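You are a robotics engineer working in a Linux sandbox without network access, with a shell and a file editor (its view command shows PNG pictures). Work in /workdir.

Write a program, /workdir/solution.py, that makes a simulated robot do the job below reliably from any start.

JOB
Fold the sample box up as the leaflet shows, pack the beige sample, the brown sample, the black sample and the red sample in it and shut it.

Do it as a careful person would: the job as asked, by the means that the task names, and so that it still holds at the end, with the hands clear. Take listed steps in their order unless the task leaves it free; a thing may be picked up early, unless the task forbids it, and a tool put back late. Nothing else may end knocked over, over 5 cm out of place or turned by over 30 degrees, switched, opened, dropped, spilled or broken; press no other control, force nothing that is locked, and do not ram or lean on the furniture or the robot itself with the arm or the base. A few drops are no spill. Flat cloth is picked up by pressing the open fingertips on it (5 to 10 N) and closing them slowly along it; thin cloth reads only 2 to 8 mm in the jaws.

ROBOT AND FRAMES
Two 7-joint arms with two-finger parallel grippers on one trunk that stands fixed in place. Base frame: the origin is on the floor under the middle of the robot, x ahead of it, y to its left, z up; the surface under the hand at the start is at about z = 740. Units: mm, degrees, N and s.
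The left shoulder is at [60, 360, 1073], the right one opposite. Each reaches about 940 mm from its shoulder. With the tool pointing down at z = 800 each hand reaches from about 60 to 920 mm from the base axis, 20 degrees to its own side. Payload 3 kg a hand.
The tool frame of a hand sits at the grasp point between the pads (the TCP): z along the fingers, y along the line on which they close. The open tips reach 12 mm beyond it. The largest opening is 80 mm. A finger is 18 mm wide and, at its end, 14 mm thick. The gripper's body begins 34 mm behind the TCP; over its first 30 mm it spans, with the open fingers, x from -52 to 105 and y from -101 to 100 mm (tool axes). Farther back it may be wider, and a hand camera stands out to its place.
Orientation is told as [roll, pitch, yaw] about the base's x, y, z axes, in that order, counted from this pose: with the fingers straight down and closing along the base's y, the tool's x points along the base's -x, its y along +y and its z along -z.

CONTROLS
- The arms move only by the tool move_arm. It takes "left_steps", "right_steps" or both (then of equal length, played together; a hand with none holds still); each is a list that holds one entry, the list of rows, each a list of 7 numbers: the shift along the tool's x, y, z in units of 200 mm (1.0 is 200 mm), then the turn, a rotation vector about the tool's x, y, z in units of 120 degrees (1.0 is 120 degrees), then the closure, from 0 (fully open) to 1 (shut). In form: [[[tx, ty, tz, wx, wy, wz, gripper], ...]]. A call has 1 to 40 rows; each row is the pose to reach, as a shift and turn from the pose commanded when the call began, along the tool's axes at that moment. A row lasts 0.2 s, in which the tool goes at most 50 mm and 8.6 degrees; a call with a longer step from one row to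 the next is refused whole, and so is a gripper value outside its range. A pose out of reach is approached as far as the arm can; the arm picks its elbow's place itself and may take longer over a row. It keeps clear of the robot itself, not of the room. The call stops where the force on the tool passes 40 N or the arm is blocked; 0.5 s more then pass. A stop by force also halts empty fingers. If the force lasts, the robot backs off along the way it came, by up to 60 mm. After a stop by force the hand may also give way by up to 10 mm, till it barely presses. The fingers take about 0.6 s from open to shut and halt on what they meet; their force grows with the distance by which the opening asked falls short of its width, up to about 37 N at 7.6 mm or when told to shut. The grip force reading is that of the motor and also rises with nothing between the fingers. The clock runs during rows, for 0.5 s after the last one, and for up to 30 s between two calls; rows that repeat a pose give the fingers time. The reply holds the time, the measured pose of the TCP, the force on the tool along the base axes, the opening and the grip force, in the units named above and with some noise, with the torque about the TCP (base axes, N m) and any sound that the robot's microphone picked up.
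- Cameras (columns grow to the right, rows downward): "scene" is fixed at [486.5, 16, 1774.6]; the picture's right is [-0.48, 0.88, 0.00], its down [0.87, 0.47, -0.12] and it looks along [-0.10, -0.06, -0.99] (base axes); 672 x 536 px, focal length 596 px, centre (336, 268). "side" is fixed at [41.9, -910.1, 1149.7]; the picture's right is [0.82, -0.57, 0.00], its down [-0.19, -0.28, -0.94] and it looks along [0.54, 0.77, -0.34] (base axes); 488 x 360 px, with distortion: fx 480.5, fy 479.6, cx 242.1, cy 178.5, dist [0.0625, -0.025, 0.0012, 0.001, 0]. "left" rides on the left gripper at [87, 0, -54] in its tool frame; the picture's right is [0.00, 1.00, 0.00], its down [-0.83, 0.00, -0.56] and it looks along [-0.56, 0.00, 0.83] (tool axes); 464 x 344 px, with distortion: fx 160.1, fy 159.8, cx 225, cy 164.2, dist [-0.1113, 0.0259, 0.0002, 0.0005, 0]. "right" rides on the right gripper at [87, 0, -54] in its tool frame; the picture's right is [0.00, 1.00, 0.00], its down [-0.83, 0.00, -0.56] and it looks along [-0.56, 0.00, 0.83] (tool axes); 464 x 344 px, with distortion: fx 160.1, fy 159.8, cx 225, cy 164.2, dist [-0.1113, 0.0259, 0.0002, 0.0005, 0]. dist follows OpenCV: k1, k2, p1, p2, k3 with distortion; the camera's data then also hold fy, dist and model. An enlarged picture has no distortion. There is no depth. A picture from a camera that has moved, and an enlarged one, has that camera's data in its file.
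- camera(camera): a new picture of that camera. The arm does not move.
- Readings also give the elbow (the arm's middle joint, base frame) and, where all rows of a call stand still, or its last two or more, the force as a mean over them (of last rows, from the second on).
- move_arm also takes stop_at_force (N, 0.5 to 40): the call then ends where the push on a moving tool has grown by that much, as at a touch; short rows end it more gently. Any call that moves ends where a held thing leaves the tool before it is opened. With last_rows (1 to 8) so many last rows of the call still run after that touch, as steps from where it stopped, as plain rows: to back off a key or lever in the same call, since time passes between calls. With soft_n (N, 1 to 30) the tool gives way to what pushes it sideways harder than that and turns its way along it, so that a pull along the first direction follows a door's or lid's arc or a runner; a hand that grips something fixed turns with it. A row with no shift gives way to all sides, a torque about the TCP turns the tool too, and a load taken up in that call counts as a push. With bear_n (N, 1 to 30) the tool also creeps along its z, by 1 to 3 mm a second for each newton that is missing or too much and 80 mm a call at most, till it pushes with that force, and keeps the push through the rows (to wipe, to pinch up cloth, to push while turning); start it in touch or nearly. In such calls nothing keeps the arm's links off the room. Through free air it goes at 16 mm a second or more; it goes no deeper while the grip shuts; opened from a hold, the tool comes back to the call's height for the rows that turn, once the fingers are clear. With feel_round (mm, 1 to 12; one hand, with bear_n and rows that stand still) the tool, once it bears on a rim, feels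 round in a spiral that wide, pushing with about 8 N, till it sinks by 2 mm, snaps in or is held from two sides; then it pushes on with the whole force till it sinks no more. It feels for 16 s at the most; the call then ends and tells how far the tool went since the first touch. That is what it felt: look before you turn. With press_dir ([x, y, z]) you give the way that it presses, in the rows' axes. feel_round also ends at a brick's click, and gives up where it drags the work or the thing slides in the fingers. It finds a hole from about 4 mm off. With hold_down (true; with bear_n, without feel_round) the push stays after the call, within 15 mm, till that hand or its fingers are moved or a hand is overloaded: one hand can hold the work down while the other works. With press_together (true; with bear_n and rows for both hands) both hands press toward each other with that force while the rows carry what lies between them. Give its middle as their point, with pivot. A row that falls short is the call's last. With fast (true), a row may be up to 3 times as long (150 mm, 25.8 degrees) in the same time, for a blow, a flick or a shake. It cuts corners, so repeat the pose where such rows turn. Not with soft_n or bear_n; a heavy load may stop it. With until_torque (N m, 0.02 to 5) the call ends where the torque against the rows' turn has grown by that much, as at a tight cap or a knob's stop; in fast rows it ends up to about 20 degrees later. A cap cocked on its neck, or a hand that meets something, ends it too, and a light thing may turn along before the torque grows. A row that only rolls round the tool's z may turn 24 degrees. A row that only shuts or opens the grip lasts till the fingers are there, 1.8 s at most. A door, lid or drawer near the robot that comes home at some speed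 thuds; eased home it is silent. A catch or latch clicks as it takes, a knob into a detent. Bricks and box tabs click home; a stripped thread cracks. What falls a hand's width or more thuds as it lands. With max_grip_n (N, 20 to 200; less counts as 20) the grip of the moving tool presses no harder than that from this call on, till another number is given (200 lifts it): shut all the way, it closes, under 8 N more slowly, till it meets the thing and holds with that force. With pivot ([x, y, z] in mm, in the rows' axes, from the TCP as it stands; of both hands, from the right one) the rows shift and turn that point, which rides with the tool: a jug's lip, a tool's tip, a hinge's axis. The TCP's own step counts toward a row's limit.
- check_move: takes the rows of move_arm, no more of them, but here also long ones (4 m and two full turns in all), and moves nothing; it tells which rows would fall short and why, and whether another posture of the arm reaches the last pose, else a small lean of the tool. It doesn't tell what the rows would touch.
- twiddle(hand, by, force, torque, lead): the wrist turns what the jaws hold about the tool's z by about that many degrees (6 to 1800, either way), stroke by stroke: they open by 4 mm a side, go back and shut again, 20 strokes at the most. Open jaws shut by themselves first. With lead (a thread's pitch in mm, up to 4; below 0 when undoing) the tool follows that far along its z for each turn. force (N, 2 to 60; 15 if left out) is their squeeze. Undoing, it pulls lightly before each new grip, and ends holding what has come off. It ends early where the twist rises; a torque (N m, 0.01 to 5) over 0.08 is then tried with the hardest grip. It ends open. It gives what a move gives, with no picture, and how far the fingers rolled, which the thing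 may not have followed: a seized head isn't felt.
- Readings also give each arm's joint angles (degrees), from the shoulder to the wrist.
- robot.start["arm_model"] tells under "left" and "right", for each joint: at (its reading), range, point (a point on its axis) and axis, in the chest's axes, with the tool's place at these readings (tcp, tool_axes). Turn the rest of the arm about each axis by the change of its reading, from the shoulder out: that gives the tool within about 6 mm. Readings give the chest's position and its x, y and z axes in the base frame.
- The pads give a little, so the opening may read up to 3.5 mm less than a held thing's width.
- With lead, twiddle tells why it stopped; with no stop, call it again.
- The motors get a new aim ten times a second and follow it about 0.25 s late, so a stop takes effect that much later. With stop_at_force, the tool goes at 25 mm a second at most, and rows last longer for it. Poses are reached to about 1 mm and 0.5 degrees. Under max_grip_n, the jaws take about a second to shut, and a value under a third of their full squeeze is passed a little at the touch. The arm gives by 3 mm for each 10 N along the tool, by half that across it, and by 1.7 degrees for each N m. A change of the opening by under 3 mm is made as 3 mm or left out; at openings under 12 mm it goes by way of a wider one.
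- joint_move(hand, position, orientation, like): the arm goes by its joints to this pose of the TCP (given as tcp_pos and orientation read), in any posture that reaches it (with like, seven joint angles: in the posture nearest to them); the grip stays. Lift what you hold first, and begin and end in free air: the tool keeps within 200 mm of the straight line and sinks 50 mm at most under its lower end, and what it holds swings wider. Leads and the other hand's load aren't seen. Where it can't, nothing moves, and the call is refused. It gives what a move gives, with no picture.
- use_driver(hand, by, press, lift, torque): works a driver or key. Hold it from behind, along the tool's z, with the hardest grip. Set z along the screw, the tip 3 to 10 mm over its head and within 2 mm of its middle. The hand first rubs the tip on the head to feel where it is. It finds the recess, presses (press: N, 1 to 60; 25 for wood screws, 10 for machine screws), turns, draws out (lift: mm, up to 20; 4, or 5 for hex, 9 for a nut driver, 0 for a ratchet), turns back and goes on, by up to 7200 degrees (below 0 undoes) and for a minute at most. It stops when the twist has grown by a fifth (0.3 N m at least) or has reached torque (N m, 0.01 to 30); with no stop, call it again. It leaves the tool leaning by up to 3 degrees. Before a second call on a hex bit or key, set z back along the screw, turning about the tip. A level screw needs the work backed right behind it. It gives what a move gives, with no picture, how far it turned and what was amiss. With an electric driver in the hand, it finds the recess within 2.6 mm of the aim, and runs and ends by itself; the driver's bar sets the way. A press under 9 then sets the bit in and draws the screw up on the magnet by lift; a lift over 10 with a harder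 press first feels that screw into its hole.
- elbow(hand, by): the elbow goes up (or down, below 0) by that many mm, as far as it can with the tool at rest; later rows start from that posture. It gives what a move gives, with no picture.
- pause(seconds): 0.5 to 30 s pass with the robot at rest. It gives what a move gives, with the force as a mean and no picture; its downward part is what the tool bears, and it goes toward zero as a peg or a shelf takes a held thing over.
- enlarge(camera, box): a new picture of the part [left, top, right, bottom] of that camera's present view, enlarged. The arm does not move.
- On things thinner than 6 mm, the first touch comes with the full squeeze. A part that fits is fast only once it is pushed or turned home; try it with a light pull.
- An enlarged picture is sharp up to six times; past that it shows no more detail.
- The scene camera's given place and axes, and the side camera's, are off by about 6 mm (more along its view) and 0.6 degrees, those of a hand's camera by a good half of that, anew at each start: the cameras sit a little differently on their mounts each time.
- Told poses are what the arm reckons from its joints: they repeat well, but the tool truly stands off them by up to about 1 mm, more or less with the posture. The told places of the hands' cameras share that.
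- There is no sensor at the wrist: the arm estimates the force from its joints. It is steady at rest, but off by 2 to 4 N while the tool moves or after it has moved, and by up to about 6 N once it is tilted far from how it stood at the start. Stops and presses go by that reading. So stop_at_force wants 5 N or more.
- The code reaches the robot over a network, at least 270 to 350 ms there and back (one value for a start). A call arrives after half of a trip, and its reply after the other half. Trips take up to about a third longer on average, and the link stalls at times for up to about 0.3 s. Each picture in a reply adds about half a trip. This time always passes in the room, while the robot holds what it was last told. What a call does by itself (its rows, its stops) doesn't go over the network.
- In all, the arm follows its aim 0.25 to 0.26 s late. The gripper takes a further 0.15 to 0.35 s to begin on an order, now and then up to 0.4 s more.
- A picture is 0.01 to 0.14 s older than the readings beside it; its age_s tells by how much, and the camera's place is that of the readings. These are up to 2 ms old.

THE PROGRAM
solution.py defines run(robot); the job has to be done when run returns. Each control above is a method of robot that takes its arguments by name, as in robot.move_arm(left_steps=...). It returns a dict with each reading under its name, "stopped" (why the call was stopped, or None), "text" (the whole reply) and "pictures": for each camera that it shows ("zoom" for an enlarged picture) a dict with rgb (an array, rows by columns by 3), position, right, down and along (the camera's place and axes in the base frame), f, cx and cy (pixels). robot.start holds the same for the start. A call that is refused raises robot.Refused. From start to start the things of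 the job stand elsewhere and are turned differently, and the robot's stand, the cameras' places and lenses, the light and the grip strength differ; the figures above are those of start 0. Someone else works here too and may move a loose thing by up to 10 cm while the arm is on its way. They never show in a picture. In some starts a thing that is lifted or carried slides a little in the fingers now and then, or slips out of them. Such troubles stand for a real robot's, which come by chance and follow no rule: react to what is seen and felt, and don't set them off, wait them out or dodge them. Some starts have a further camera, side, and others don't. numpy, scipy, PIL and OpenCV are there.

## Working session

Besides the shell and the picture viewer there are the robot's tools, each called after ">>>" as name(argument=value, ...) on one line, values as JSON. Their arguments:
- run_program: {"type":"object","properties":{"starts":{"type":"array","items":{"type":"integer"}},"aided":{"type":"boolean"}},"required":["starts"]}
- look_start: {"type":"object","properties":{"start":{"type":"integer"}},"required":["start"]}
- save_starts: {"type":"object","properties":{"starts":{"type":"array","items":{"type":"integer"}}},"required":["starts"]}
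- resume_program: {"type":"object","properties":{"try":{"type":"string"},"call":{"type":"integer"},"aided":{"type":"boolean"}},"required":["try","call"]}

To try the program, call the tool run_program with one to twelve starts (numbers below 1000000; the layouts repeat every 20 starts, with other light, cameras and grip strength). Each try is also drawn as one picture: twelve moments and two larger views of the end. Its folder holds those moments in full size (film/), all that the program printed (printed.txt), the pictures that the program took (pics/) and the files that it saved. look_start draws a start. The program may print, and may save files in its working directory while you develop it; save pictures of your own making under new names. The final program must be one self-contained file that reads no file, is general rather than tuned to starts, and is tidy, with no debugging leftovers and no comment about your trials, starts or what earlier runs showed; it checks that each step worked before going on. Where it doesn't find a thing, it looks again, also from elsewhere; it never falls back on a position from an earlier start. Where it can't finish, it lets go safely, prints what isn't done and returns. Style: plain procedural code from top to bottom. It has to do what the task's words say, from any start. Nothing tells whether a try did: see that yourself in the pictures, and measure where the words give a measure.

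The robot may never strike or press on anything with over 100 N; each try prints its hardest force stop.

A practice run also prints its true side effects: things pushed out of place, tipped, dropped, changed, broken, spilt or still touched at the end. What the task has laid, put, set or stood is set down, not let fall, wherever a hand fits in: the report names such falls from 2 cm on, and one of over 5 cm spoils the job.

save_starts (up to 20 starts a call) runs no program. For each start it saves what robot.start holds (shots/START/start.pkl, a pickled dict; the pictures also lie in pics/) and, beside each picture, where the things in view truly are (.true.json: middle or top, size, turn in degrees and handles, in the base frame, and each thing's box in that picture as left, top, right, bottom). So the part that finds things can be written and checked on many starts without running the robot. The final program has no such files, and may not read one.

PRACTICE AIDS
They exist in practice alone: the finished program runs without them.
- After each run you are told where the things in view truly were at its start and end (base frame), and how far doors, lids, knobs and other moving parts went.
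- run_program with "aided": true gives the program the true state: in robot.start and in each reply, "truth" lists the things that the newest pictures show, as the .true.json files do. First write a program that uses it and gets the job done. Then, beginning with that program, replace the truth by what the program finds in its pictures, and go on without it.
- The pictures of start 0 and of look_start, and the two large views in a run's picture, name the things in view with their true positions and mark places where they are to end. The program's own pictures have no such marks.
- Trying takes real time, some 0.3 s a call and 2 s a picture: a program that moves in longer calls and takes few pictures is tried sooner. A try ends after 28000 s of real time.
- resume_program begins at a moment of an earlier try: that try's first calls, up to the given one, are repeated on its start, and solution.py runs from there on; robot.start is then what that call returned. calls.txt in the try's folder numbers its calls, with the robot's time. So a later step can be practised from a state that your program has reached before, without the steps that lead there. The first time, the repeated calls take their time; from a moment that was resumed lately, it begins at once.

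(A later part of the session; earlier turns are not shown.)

```bash
cd /workdir; sed -n 310,355p dev/p3_job.py; cat dev/p2_vision.py
```

```text
    hand = spot.worker
    inspect(spot)
    swing(hand, finger(depth + 7, 100))
    unloaded = force(hand)
    table = touch_table(hand, lambda height: finger(depth + 7, height))
    S.springy |= {name} | {child for child, panel in PANELS.items() if panel[0] == name}
    S.bends[name] = rest
    move(hand, [finger(depth + out, table + 0.3) for out in (7, 0, -3, -6)]
         + arc(depth - 7, (10, 20, 30, 40, 48)), 6, rest=1)
    move(hand, [finger(depth + 4, table + 0.65 * depth), finger(depth + 4, table + 2.3)], 10, rest=1)
    under = [finger(depth * cos(angle) - 4.2, table + max(1.7, depth * (sin(angle) - 0.25)))
             for angle in (15, 22, 31, 40, 50, 62, 75)]
    if feel(hand, under[:4], 6, 14):
        raise Hitch("the finger did not get under the panel")
    move(hand, under[4:], 6)
    move(hand, arc(0.765 * depth, np.linspace(90, top, 6), attitude_over), 8, rest=1)
    wait(seconds)
    push = np.linalg.norm(force(hand) - unloaded)
    move(hand, arc(0.765 * depth, [110], attitude_over) + [finger(22, 0.8 * depth), finger(22, 100)], 15)
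    if name.startswith("side") and push < 4 or still_out(inspect(spot), name):
        raise Hitch("the finger missed the panel")


def fold_side(end):
    crease(ON_FRONT, "side" + end, -55, lean(90, -5), 160, 8, 87)


def fold_ear(hand, name):
    """Swings an ear in between the sides with the pad of the outer finger."""
    spot = ON_FRONT if hand == "right" else ON_BACK
    across, along = (1 if name.endswith("+") else -1), (1 if hand == "left" else -1)

    def pad(inward, out, height, tilt=0, opening=46):
        attitude = lean(-90 * along, 5 * along, across * tilt)
        return at([across * (63.6 - inward), along * (78.2 + out), height], attitude, opening)

    inspect(spot, 80)
    swing(hand, pad(-28, 44, 100, 6, 80), droop=70 if across < 0 and S.box[0] < 450 else 35)
    settle(hand, pad(-28, 44, 13, 6, 80))
    set_opening(hand, 46)
    S.bends[name] = 84.0
    move(hand, [pad(36 * sin(angle) - 5, 36 * cos(angle) + 10, 13, 6) for angle in (-10, 5, 20, 35, 50)]
               + [pad(32, 24, 17, 3), pad(43, 10, 22)], 8)
    move(hand, [pad(10 + 36 * sin(angle), 10 + 36 * cos(angle), 22) for angle in np.linspace(105, 155, 4)], 10, rest=6)
    move(hand, [pad(44, 0, 22), pad(44, 8, 100)], 15)


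# ---------------------------------------------------------------- pictures

FOCAL, CENTRE, VIEW_SIZE = 160.0, np.array([250.0, 180.0]), (500, 290)
CARD_WARMTH = 0.36      # log(red / blue) of the card, over that of the table
CARD_BLOOM = 0.45       # pixels by which the bright card looks larger than it is


def project(view, points, error=None):
    """Pixels of base-frame points; error is the camera's shift and turn off its told place."""
    error = S.camera_error[view.hand] if error is None else error
    seen = ((points - view.position) @ view.axes.T - error[:3]) @ turn(error[3:], 1.0)
    return CENTRE + FOCAL * seen[..., :2] / np.maximum(seen[..., 2:], 5.0)


def on_table(eye, points):
    """Where the lines of sight through these points meet the plane of the table."""
    return eye + (points - eye) * (eye[2] - TABLE) / np.maximum(eye[2] - points[..., 2:], 20)


def pick(image, pixels):
    pixels = pixels.astype(np.float32)
    return cv2.remap(image, pixels[..., 0], pixels[..., 1], cv2.INTER_LINEAR)


def paint(mask, pixels, value=1):
    cv2.fillConvexPoly(mask, cv2.convexHull(np.round(pixels * 8).astype(np.int32)), value, shift=3)


def hand_parts(pose):
    """The corners of boxes that enclose a hand: both fingers first, then the body, camera and wrist."""
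    position, axes, opening = pose
    inner = opening / 2 - 3
    boxes = [((-13, 13), (s * inner, s * (inner + 26)), (-34, 15)) for s in (1, -1)]
    boxes += [((-35, 35), (-105, 105), (-160, -32)), ((-55, 108), (-20, 20), (-115, -32)),
              ((-70, 70), (-70, 70), (-330, -160))]
    return [np.array(np.meshgrid(*box)).reshape(3, -1).T @ axes.T + position for box in boxes]


def make_view(hand, picture, reading):
    """A hand's picture without distortion, as log colours, with the hands masked out."""
    lens = np.array([[picture["f"], 0, picture["cx"]], [0, picture.get("fy", picture["f"]), picture["cy"]], [0, 0, 1]])
    ideal = np.array([[FOCAL, 0, CENTRE[0]], [0, FOCAL, CENTRE[1]], [0, 0, 1]])
    pixels = cv2.initUndistortRectifyMap(lens, np.array(picture.get("dist", [0.0] * 5), float), None, ideal,
                                         VIEW_SIZE, cv2.CV_32FC2)[0]
    rgb = np.asarray(picture["rgb"], np.float32)
    view = SimpleNamespace(hand=hand, position=np.array(picture["position"], float),
                           axes=np.array([picture[k] for k in ("right", "down", "along")], float),
                           colour=np.log(pick(rgb, pixels) + 8))
    view.warmth = view.colour[..., 0] - view.colour[..., 2]
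    valid = (pick(np.ones(rgb.shape[:2], np.float32), pixels) > 0.99).astype(np.uint8)
    for other in HANDS:
        for part in hand_parts(measured(other, reading))[:2 if other == hand else None]:
            paint(valid, project(view, part), 0)
    view.valid = cv2.erode(valid, np.ones((5, 5), np.uint8), borderValue=0).astype(np.float32)
    return view


def look(hand):
    reply = S.robot.camera(camera=hand)
    return make_view(hand, reply["pictures"][hand], S.reading)


def chroma(colour):
    return colour[..., :1] - colour[..., 1:]


def table_tint(views):
    """The commonest chroma in the middle of the table, as one camera shows it."""
    patch = grid(np.arange(540, 700, 4), np.arange(-480, 400, 4), TABLE)
    found = []
    for view in views:
        pixels = project(view, patch)
        found.append(chroma(pick(view.colour, pixels))[pick(view.valid, pixels) > 0.99])
    found = np.vstack(found)
    found = found[found[:, 1] < np.percentile(found[:, 1], 20) + CARD_WARMTH / 3]
    return np.median(found, 0)


def cardness(view):
    """+1 where the picture shows card, -1 where it shows something cooler, 0 where it shows nothing."""
    return np.clip((view.warmth - S.tint[view.hand][1]) / CARD_WARMTH * 4 - 1.8, -1, 1) * view.valid


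# ---------------------------------------------------------------- finding the box

def rim_points(outline):
    """Points along an outline and their outward normals."""
    points, normals = [], []
    for a, b in zip(outline, outline[1:] + outline[:1]):
        a, b = np.array([*a, 0.0]), np.array([*b, 0.0])
        length = np.linalg.norm(b - a)
        for share in np.linspace(0, 1, int(length / 5) + 3)[1:-1]:
            points.append(a + share * (b - a))
            normals.append(np.cross(b - a, UP) / length)
    return np.array(points), np.array(normals)


RIMS = {name: rim_points(panel[3]) for name, panel in PANELS.items()}
CORNERS = {name: np.array([(x, y, z) for x, y in panel[3] for z in (-CARD / 2, CARD / 2)])
           for name, panel in PANELS.items()}


def panel_frames(frame, bends):
    """For each panel, the turn and shift that take it from the flat blank to its place."""
    frames = {None: (turn(UP, frame[2]), np.array([frame[0], frame[1], TABLE + CARD / 2]))}
    for name, (parent, hinge, way, _) in PANELS.items():
        axes, origin = frames[parent]
        if bends.get(name):
            bent = turn([way[1], -way[0], 0], bends[name])
            hinge = np.array([*hinge, 0.0])
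            axes, origin = axes @ bent, origin + axes @ (hinge - bent @ hinge)
        frames[name] = axes, origin
    return frames


def silhouette(view, frame, bends, names=PANELS):
    mask = np.zeros(VIEW_SIZE[::-1], np.uint8)
    frames = panel_frames(frame, bends)
    for name in names:
        paint(mask, project(view, CORNERS[name] @ frames[name][0].T + frames[name][1]))
    return mask.astype(np.float32)


def match_outline(view, frame, bends, reach, springy=()):
    """Pairs points on the box's expected outline with the edges of card seen within reach of them.
    The springy panels, whose angles are only roughly known, take no part, and beyond the table's edge
    the outline need not show."""
    frames = panel_frames(frame, bends)
    mask = silhouette(view, frame, bends)
    valid = view.valid * (1 - cv2.dilate(silhouette(view, frame, bends, springy), np.ones((7, 7))))
    steps = np.arange(-reach - 1.5, reach + 1.6, 0.25)
    matches, expected = [], 0
    for name, (points, normals) in RIMS.items():
        axes, origin = frames[name]
        sight = (view.position - origin) @ axes - points
        points = points - np.outer(np.sign(sight[:, 2]) * np.sign((sight * normals).sum(1)), UP) * CARD / 2
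        pixels = project(view, points @ axes.T + origin)
        along = project(view, (points + np.cross(UP, normals)) @ axes.T + origin) - pixels
        out = along[:, ::-1] * [1, -1] / (np.linalg.norm(along, axis=1, keepdims=True) + 1e-9)
        ends = pixels[:, None] + out[:, None] * np.array([[-3], [3]])
        sides = pick(mask, ends)
        out *= np.sign(sides[:, :1] - sides[:, 1:])
        usable = (np.abs(sides[:, 0] - sides[:, 1]) > 0.9) & (pick(valid, ends).min(1) > 0.99)
        usable &= pick(mask, pixels[:, None] + 1.5 * out[:, None])[:, 0] < 0.7
        if not usable.any():
            continue
        points, pixels, out = points[usable], pixels[usable], out[usable]
        line = pixels[:, None] + out[:, None] * steps[:, None]
        profile = cv2.blur(pick(view.warmth, line), (5, 1))
        drop = (profile[:, :-8] - profile[:, 8:]) * (pick(view.valid, line)[:, 4:-4] > 0.99)
        drop *= drop == cv2.dilate(drop, np.ones((1, 7)))
        offsets = steps[4:-4][(drop * (1 - 0.3 * np.abs(steps[4:-4]) / reach)).argmax(1)]
        found = (drop.max(1) > CARD_WARMTH / 5) & (np.abs(offsets) <= reach)
        backdrop = on_table(view.position, points @ axes.T + origin)
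        expected += (found | (room(S.to_edge, backdrop) > 0)).sum()
        matches.append((name, points[found], (pixels + out * (offsets[:, None] - CARD_BLOOM))[found], out[found]))
    return matches, expected


def fit_box(views, frame, cameras=(), reaches=(9, 5, 3, 2.5)):
    """Fits the box's place, and the errors of the named cameras, to the outlines in the views."""
    start = np.r_[frame, np.zeros(6 * len(cameras))]
    doubt = np.r_[5, 5, 1.5, [2, 2, 4, 0.2, 0.2, 0.2] * len(cameras)]

    def misses(values):
        frames, errors = panel_frames(values[:3], S.bends), dict(zip(cameras, values[3:].reshape(-1, 6)))
        result = [(values - start) / doubt * 0.6]
        for view, (matches, _) in zip(views, matched):
            if matches:
                points = np.vstack([p @ frames[name][0].T + frames[name][1] for name, p, _, _ in matches])
                seen, out = (np.vstack([match[k] for match in matches]) for k in (2, 3))
                result.append(((project(view, points, errors.get(view.hand)) - seen) * out).sum(1))
        return np.concatenate(result)

    values = start
    for reach in reaches:
        matched = [match_outline(view, values[:3], S.bends, reach, S.springy) for view in views]
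        values = least_squares(misses, values, loss="cauchy", f_scale=reach / 4, x_scale=doubt, max_nfev=12).x
        S.camera_error.update(zip(cameras, values[3:].reshape(-1, 6)))
    hits = int((np.abs(misses(values)[len(values):]) < 1.8).sum())
    expected = sum(count for _, count in matched)
    return SimpleNamespace(frame=values[:3], hits=hits, expected=expected, share=hits / max(1, expected))


def search_box(view, frame, span, yaws):
    """The place within span of the given one where the box's outline fits the card in the view best."""
    step, shifts = 4.0, int(span / 4)
    near = grid(*[np.arange(-110, 111) * step] * 2) + [frame[0], frame[1], TABLE]
    wide = grid(*[np.arange(-110 - shifts, 111 + shifts) * step] * 2) + [frame[0], frame[1], TABLE]
    seen = pick(cardness(view), project(view, wide))
    best = -np.inf, frame
    for yaw in yaws:
        frames = panel_frames((frame[0], frame[1], yaw), S.bends)
        shape = np.zeros(near.shape[:2], np.uint8)
        for name in PANELS:
            cast = on_table(view.position, CORNERS[name] @ frames[name][0].T + frames[name][1])
            paint(shape, (cast - near[0, 0])[:, 1::-1] / step)
        shape = shape.astype(np.float32)
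        score = cv2.matchTemplate(seen, shape - cv2.GaussianBlur(shape, (0, 0), 4), cv2.TM_CCORR)
        i, j = np.unravel_index(score.argmax(), score.shape)
        if score[i, j] > best[0]:
            best = score[i, j], np.array([frame[0] + (i - shifts) * step, frame[1] + (j - shifts) * step, yaw])
    return best[1]


def locate(hand):
    """Looks where the box is now, and returns the view.  While it is held down, its steady panels may be
    out of sight."""
    view = look(hand)
    fit = fit_box([view], S.box)
    if S.holds and fit.expected < 30:
        return view
    if fit.share < 0.8:
        other = fit_box([view], search_box(view, S.box, 130, S.box[2] + np.arange(-39, 40, 3)))
        if other.hits > 1.2 * fit.hits and other.share > fit.share:
            fit = other
    if fit.hits < 20 or fit.share < 0.5:
        raise Lost("the box was not seen clearly")
    S.box = fit.frame
    return view


def locate_from_above():
    """Searches a wider stretch of the table for the box, from high up."""
    move("left", raised("left", 300))
    swing("left", at([np.clip(S.box[0], 450, 600), S.box[1] + 60, 300], lean(-90), S.aim["left"][2], BASE))
    view = look("left")
    fit = fit_box([view], search_box(view, S.box, 200, S.box[2] + np.arange(-45, 46, 3)))
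    if fit.hits > 30 and fit.share > 0.5:
        S.box = fit.frame


def still_out(view, name, *parents):
    """Whether card is seen over the table where a panel would be if it and these parents were not folded."""
    axes, origin = panel_frames(S.box, {**S.bends, **dict.fromkeys((name, *parents), 0)})[name]
    low, high = CORNERS[name].min(0), CORNERS[name].max(0)
    shares = np.linspace(0.15, 0.85, 12)
    points = (low + grid(shares, shares, 0.5) * (high - low)) @ axes.T + origin
    pixels = project(view, points)
    telling = (pick(view.valid - cv2.dilate(silhouette(view, S.box, S.bends), np.ones((7, 7))), pixels) > 0.99)
    telling &= room(S.to_edge, on_table(view.position, points)) > 0
    return telling.sum() > 10 and pick(cardness(view), pixels)[telling].mean() > -0.2


def likeliest_bend(view, name, angles):
    """The angle of one panel at which most of the expected outline is really seen."""
    def support(angle):
        matches, expected = match_outline(view, S.box, {**S.bends, name: angle}, 2)
        return 2 * sum(len(match[1]) for match in matches) - expected
    return max(angles, key=support)
```

```bash
cd /workdir; cat dev/p2b_things.py; cat dev/hook.py; cat dev/lockstat.py; cat dev/build.sh; cat /tmp/ed.py
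```

```text
# ---------------------------------------------------------------- finding the samples and the free table

# Each sample's top against the table: its log brightness, the root of its redness, and the spread of that.
LOOKS = {"beige": (0.2, 0.33, 0.07), "brown": (-0.45, 0.44, 0.08), "black": (-0.5, 0.11, 0.1), "red": (-0.45, 0.85, 0.17)}
WAYS = [(axis, way) for axis in (0, 1) for way in (1, -1)]


def band(image, axis, first, last):
    """Each pixel's mean over the pixels from first to last steps further along an axis."""
    steps = np.arange(-np.ceil(max(abs(first), abs(last))), np.ceil(max(abs(first), abs(last))) + 1)
    kernel = np.clip(np.minimum(steps - min(first, last), max(first, last) - steps) + 1, 0, 1)
    kernel = (kernel / kernel.sum()).astype(np.float32)
    return cv2.filter2D(image, -1, kernel[:, None] if axis == 0 else kernel[None], borderType=cv2.BORDER_CONSTANT)


def outer_edges(view, ticks, frame):
    """For each way out of a block that stands square to the frame: where its outline may run, and where
    the view can tell.  A side that faces the camera ends at its foot, any other at its top."""
    eye, slopes, valid = within(view.position, frame), [], []
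    for height in (0.5, SAMPLE[2] - 0.5):
        pixels = project(view, place(grid(ticks, ticks, height), frame))
        colour = pick(view.colour, pixels)
        slopes.append([np.sqrt(cv2.Sobel(colour, -1, axis, 1 - axis) ** 2 @ np.ones(3, np.float32)) / 8
                       for axis in (0, 1)])
        valid.append(pick(view.valid, pixels))
    edges = {}
    for axis, way in WAYS:
        facing = np.expand_dims(way * (eye[axis] - ticks) > 0, 1 - axis)
        slope, seen = np.where(facing, slopes[0][axis], slopes[1][axis]), np.where(facing, *valid)
        beyond = band(slope, axis, 3 * way, 6 * way)
        crest = slope / (cv2.dilate(slope, np.ones((5, 1) if axis == 0 else (1, 5))) + 1e-4)
        sharp = np.clip((slope - beyond - 0.01) / (beyond + 0.025), 0, 1) * crest ** 2 * seen
        edges[axis, way] = 1.5 * band(sharp, axis, -0.8, 0.8), seen
    return edges


def find_samples(views, middle, span, step):
    """Blocks of a sample's size within span of middle, the most likely first."""
    ticks = np.arange(-int(span / step), int(span / step) + 1) * step
    found = []
    for yaw in np.arange(0, 90, 2.5 * step):
        frame = (*middle, yaw)
        edges = [outer_edges(view, ticks, frame) for view in views]
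        edges = {key: sum(e[key][0] for e in edges) / np.maximum(sum(e[key][1] for e in edges), 1) for key in WAYS}
        for size, quarter in ((SAMPLE[:2], 0), (SAMPLE[1::-1], 90)):
            score = 1
            for axis, way in WAYS:
                run, out = 0.42 * size[1 - axis] / step, way * (size[axis] / 2 - 0.7) / step
                score = score * band(band(edges[axis, way], 1 - axis, -run, run), axis, out, out)
            for i, j in np.argwhere((score == cv2.dilate(score, np.ones((15, 15)))) & (score > 0.02)):
                found.append((score[i, j], np.array([*place([ticks[i], ticks[j], 0], frame)[:2], yaw + quarter])))
    samples = []
    for score, frame in sorted(found, key=lambda item: -item[0]):
        if all(np.linalg.norm(frame[:2] - other.frame[:2]) > 40 for other in samples):
            samples.append(SimpleNamespace(frame=frame, score=score, colour=top_colour(views, frame)))
    return samples


def top_colour(views, frame):
    """Brightness, redness and warmth of a sample's top, against the table's."""
    top = place(grid(np.linspace(-27, 27, 10), np.linspace(-17, 17, 7), SAMPLE[2]), frame)
    around = place(grid(np.linspace(-80, 80, 12), np.linspace(-70, 70, 12)), frame)
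    found = []
    for view in views:
        colours = [pick(view.colour, project(view, points))[pick(view.valid, project(view, points)) > 0.99]
                   for points in (top, around)]
        if len(colours[0]) > top[..., 0].size / 2:
            found.append([np.percentile(colours[0][:, 1], 30) - np.median(colours[1][:, 1]),
                          *(np.median(chroma(colours[0]), 0) - S.tint[view.hand])])
    return np.mean(found, 0) if found else np.zeros(3)


CELL = 4.0
MAP = grid(np.arange(150, 1050, CELL), np.arange(-750, 600, CELL), TABLE)


def disc(radius):
    return cv2.getStructuringElement(cv2.MORPH_ELLIPSE, (2 * int(radius / CELL) + 1,) * 2)


def map_table(views):
    """Finds the table top as the smooth stretch of its tint round the blank, and the leaflet as the
    large gap in that stretch."""
    blank = np.zeros(MAP.shape[:2], np.uint8)
    for name, (axes, origin) in list(panel_frames(S.box, {}).items())[1:]:
        paint(blank, (CORNERS[name] @ axes.T + origin - MAP[0, 0])[:, 1::-1] / CELL)
    blank, bare = cv2.dilate(blank, disc(24)), np.zeros_like(blank)
    for view in views:
        colour = cv2.GaussianBlur(view.colour, (0, 0), 1)
        slope = np.hypot(cv2.Sobel(colour, -1, 1, 0), cv2.Sobel(colour, -1, 0, 1)).max(2) / 8
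        plain = (slope < 0.04) & (np.abs(cv2.blur(chroma(colour), (3, 3)) - S.tint[view.hand]) < [0.055, 0.08]).all(2)
        plain = (pick(plain * view.valid, project(view, MAP)) > 0.5).astype(np.uint8)
        count, labels, stats, _ = cv2.connectedComponentsWithStats(cv2.morphologyEx(plain, cv2.MORPH_OPEN, disc(8)))
        for label in range(1, count):
            if stats[label, cv2.CC_STAT_AREA] * CELL ** 2 > 150 ** 2 and blank[labels == label].any():
                bare[labels == label] = 1
    if not bare.any():
        raise GiveUp("the table top was not found")
    top = np.zeros_like(bare)
    paint(top, np.argwhere(cv2.morphologyEx(bare, cv2.MORPH_OPEN, disc(24)))[:, ::-1])
    hidden = cv2.morphologyEx(top & ~(bare | blank) & 1, cv2.MORPH_OPEN, disc(16))
    _, labels, stats, _ = cv2.connectedComponentsWithStats(hidden)
    behind = MAP[..., 0] > S.box[0] + 100
    sizes = np.bincount(labels[behind & (labels > 0)], minlength=1)
    leaflet = (labels == sizes.argmax()) & (labels > 0)
    S.to_edge = cv2.distanceTransform(top, cv2.DIST_L2, 5) * CELL
    S.to_leaflet = cv2.distanceTransform((~leaflet).astype(np.uint8), cv2.DIST_L2, 5) * CELL


def room(distances, points):
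    """Looks points of the base frame up in one of the table's distance maps."""
    cells = np.round((np.asarray(points)[..., :2] - MAP[0, 0, :2]) / CELL).astype(int)
    cells = np.clip(cells, 0, np.array(distances.shape) - 1)
    return distances[cells[..., 0], cells[..., 1]]


def see_samples(views, middle, span, step):
    """Notes where the samples that aren't packed yet lie, as far as the views show; returns their colours."""
    found = [sample for sample in find_samples(views, middle, span, step)
             if sample.score > 0.15 and room(S.to_edge, sample.frame) > 0 and room(S.to_leaflet, sample.frame) > 0]
    wanted = [colour for colour in COLOURS if colour not in S.packed]
    costs = np.full((len(wanted), len(found) + len(wanted)), 12.0)
    for i, colour in enumerate(wanted):
        brightness, redness, spread = LOOKS[colour]
        for j, sample in enumerate(found):
            moved = np.linalg.norm(sample.frame[:2] - S.samples[colour][:2]) if colour in S.samples else 0
            costs[i, j] = (((sample.colour[0] - brightness) / 0.35) ** 2 + min(moved / 30, 2) + 0.8 / sample.score
                           + ((np.sqrt(max(sample.colour[1], 0)) - redness) / spread) ** 2 - 2)
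            if any(np.linalg.norm(sample.frame[:2] - S.samples[other][:2]) < 20 for other in S.packed):
                costs[i, j] = 99
    seen = {wanted[i]: found[j].frame for i, j in zip(*linear_sum_assignment(costs)) if j < len(found)}
    S.samples.update(seen)
    return set(seen)
# ======== development hook (not part of the final program)
import pickle,sys,gzip,base64,traceback,re
np.set_printoptions(precision=1,suppress=True,linewidth=250)
D=SimpleNamespace(n=0,truth={},things=[],views=0,last=None,saw=set())
NM={'side+':'left side','side-':'right side','front ear+':'left front ear','front ear-':'right front ear','back ear+':'left back ear','back ear-':'right back ear','front wall':'front wall','wall top':'wall top','inner wall':'inner wall','back wall':'back wall','lid':'lid','flap':'lid flap','wing+':'left lid wing','wing-':'right lid wing'}
SH={'side+':'sF','side-':'sN','front ear+':'efF','front ear-':'efN','back ear+':'ebF','back ear-':'ebN','front wall':'fw','wall top':'top','inner wall':'in','back wall':'bw','lid':'lid','flap':'flap','wing+':'wF','wing-':'wN'}
def log(*a):
    with open('log.txt','a') as f: f.write(re.sub(r' +',' ',' '.join(map(str,a))).replace('[ ','[')+'\n')
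_print=print
def print(*a): _print(*a); log('PRINT',*a)
def tb(k): return D.truth.get('sample box '+NM[k],{}).get('now')
def truebox():
    b=D.truth.get('sample box')
    if b is None: return None
    fr=np.array([*b['centre'][:2],wrap(b['yaw']-180)]); A=[(0,0)]; B=[b['centre'][:2]]
    flat=lambda *ks: all(abs(tb(k) or 0)<1 for k in ks)
    P={'side+':(86.6,0),'side-':(-86.6,0),'front wall':(0,81.6),'back wall':(0,-81.6)}
    if flat('back wall'): P['lid']=(0,-128.6)
    if flat('back wall','lid'): P['flap']=(0,-281.7)
    if flat('front wall'): P['wall top']=(0,128.5)
    for k,p in P.items():
        t=D.truth.get('sample box '+NM[k])
        if t and t['name'] in D.saw: A.append(p); B.append(t['pivot'][:2])
    if len(A)<4 or 'sample box' not in D.saw: return fr
    A,B=np.array(A,float),np.array(B,float); a,b=A-A.mean(0),B-B.mean(0); th=np.degrees(np.arctan2((a[:,0]*b[:,1]-a[:,1]*b[:,0]).sum(),(a*b).sum()))
    return np.r_[B.mean(0)-turn(UP,th)[:2,:2]@A.mean(0),th]
class Proxy:
    def __init__(s,r): s.r=r; s.start=r.start; s.Refused=r.Refused; s.note(r.start)
    def note(s,r):
        if r.get('truth'):
            D.things=r['truth']; D.saw={t['name'] for t in D.things}
            for t in r['truth']: D.truth[t['name']]=t
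    def __getattr__(s,name):
        def call(**kw):
            st=[f for f in traceback.extract_stack()[:-1] if f.name not in('move','play','move_both','feel','settle','set_opening','look','swing','wait','<lambda>','lower','carry','push_through')][-1]
            try: r=getattr(s.r,name)(**kw)
            except s.Refused as e: log('REFUSED',name,st.name,e); raise
            D.n+=1; s.note(r)
            if name=='camera': D.last=r['pictures'][kw['camera']]; return r
            hs=[h for h in HANDS if h+'_steps' in kw or kw.get('hand')==h]
            o=f"[{D.n}] {st.name}:{st.lineno}{'' if name=='move_arm' else ' '+name[:5]} {r.get('clock')}"; Rz=turn(UP,S.box[2])
            for h in hs:
                p,R,w=measured(h,r); o+=f" {h[0].upper()}{within(p+12*R[:,2],S.box)} F{np.round(np.array(r[h+'_ft_force'])@Rz).astype(int)} w{w}"
                if name=='joint_move': o+=f" q{np.round(r[h+'_joint angles']).astype(int)}"
            for h in HANDS:
                if h not in hs and (h in S.holds or not hs): o+=f" {h[0]}F{np.round(np.array(r[h+'_ft_force'])@Rz).astype(int)}"
            A={k:tb(k) for k in NM if tb(k) is not None}; old=getattr(D,'A',{})
            o+=' | '+' '.join(f'{SH[k]}={v:.0f}' for k,v in A.items() if abs(v-old.get(k,0))>1.5); D.A={k:v if abs(v-old.get(k,0))>1.5 else old.get(k,0) for k,v in A.items()}
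            t=truebox()
            if t is not None and 'sample box' in D.saw and np.abs(t-S.box).max()>1.5: o+=f' box{t-S.box}'
            extra=[l for l in r['text'].split('\n') if not l.startswith(('clock','left_','right_','chest','left joints','right joints','stops so far')) and l!=r['stopped'] and 'its own' not in l]
            sp=re.sub(r'stopped in row |the force on the tool |; the comm.*|\(the read.*?\)','',r['stopped'] or '').replace('changed by as much as was asked','touch')
            log(o,('| '+sp) if sp else '',*extra)
            with open('joints.txt','a') as f: f.write(' '.join(map(str,[D.n]+[v for h in HANDS for k in ('_tcp_pos','_orientation','_joint angles','_elbow') for v in r[h+k]]))+'\n')
            return r
        return call
_look,_locate,_see,_fit=look,locate,see_samples,fit_box
def look(hand):
    v=_look(hand)
    with open('views.pkl','ab') as f: pickle.dump(dict(n=D.n,hand=hand,picture=D.last,reading={k:x for k,x in S.reading.items() if k not in('pictures','truth','text')},box=S.box.copy(),bends=dict(S.bends),springy=set(S.springy),error=dict(S.camera_error),tint=getattr(S,'tint',None),things=D.things,true=truebox(),true_bends={k:tb(k) for k in NM},by=traceback.extract_stack()[-3].name),f)
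    return v
def fit_box(*a,**k):
    f=_fit(*a,**k); D.fits.append(f); return f
D.fits=[]
def locate(hand):
    D.fits=[]
    try: return _locate(hand)
    finally:
        t=truebox(); log(f'[{D.n}] LOC {hand[0]} {S.box} err',None if t is None else S.box-t,*[f'hits {f.hits} {f.share:.2f}' for f in D.fits])
_lb,_so=likeliest_bend,still_out
def likeliest_bend(v,n,a):
    r=_lb(v,n,a); log(f'BEND {n} {r} true {tb(n)}'); return r
def still_out(v,n,*a):
    r=_so(v,n,*a)
    if r: log(f'OUT {n} true {tb(n)}')
    return r
def see_samples(*a):
    r=_see(*a); T=[t for t in D.things if t['name']=='sample']; o=[]
    for c in sorted(r):
        f=S.samples[c]; t=min(T,key=lambda t:np.linalg.norm(t['centre'][:2]-f[:2])) if T else None
        o.append(f'{c}{np.round(f).astype(int)}'+(f" e{np.r_[f[:2]-t['centre'][:2],wrap(f[2]-t['yaw'],-90,180)]}" if t and np.linalg.norm(t['centre'][:2]-f[:2])<40 else ''))
    log(f'[{D.n}] SEE',*o); return r
def staged(i,step):
    def go():
        log(f'==== stage {i} call {D.n}'); pickle.dump({k:v for k,v in vars(S).items() if k not in('robot','reading')},open(f'state{i}.pkl','wb'))
        if FIRST<=i<=LAST: step()
        if i==0 and FIRST==0: log('work',S.work,'cam',*[np.array2string(S.camera_error[h],precision=2) for h in HANDS])
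        if i==LAST: raise StopIteration
    return go
STEPS=[(n,staged(i,s)) for i,(n,s) in enumerate(STEPS)]
_begin,_run=begin,run
def begin(robot):
    _begin(robot)
    if STATE: vars(S).update(pickle.loads(gzip.decompress(base64.b64decode(STATE))))
    for h,sp in S.holds.items(): S.holds[h]=[o for o in (ON_FRONT,ON_BACK,ON_LID,ON_LID_END) if o.point[1]==(sp.y if hasattr(sp,'y') else sp.point[1])][0]
def run(robot):
    try: _run(Proxy(robot))
    except StopIteration: pickle.dump({k:v for k,v in vars(S).items() if k not in('robot','reading')},open(f'state{LAST+1}.pkl','wb')); log(f'==== stage {LAST+1} call {D.n}')
    except Exception: log(traceback.format_exc()); raise
import sys,re,glob
for d in sorted(glob.glob(f'/workdir/runs/{sys.argv[1]}*')):
    A={}; out=[]
    for l in open(d+'/log.txt'):
        for k,v in re.findall(r'(\w+)=(-?\d+)',l): A[k]=int(v)
        if 'roll_front_wall' in l or 'press_tabs_home' in l:
            w=re.search(r' w([\d.]+)',l).group(1); s=f"{A.get('top')}/{A.get('in')}"+(f"w{float(w):.0f}" if 'press' in l else '')+('!' if 'limit' in l else '')+('c' if 'click' in l else '')
            if not out: out.append(f"sides {A.get('sF')},{A.get('sN')}")
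            if s!=out[-1]: out.append(s)
        if 'PRINT lock' in l: out.append('FAIL\n    ')
    print(d.split('_')[-1],*out)
#!/bin/bash
# build.sh            -> final solution.py
# build.sh dev [first last [state.pkl]] -> with the logging hook
cd /workdir; cat dev/p0_head.py dev/p1_motion.py dev/p2_vision.py dev/p2b_things.py dev/p3_job.py > /tmp/main.py
if [ "$1" = dev ]; then
  (cat /tmp/main.py; echo "FIRST,LAST=${2:-0},${3:-99}"; if [ -n "$4" ]; then echo "STATE='$(gzip -c $4 | base64 -w0)'"; else echo "STATE=None"; fi; cat dev/hook.py $5) > solution.py
else cp /tmp/main.py solution.py; fi
python3 -m py_compile solution.py && wc -l solution.py
def sub(p, *pairs):
    p='/workdir/dev/'+p; s=open(p).read()
    for a,b in zip(pairs[::2],pairs[1::2]):
        assert s.count(a)==1,(s.count(a),a)
        s=s.replace(a,b)
    open(p,'w').write(s)
```

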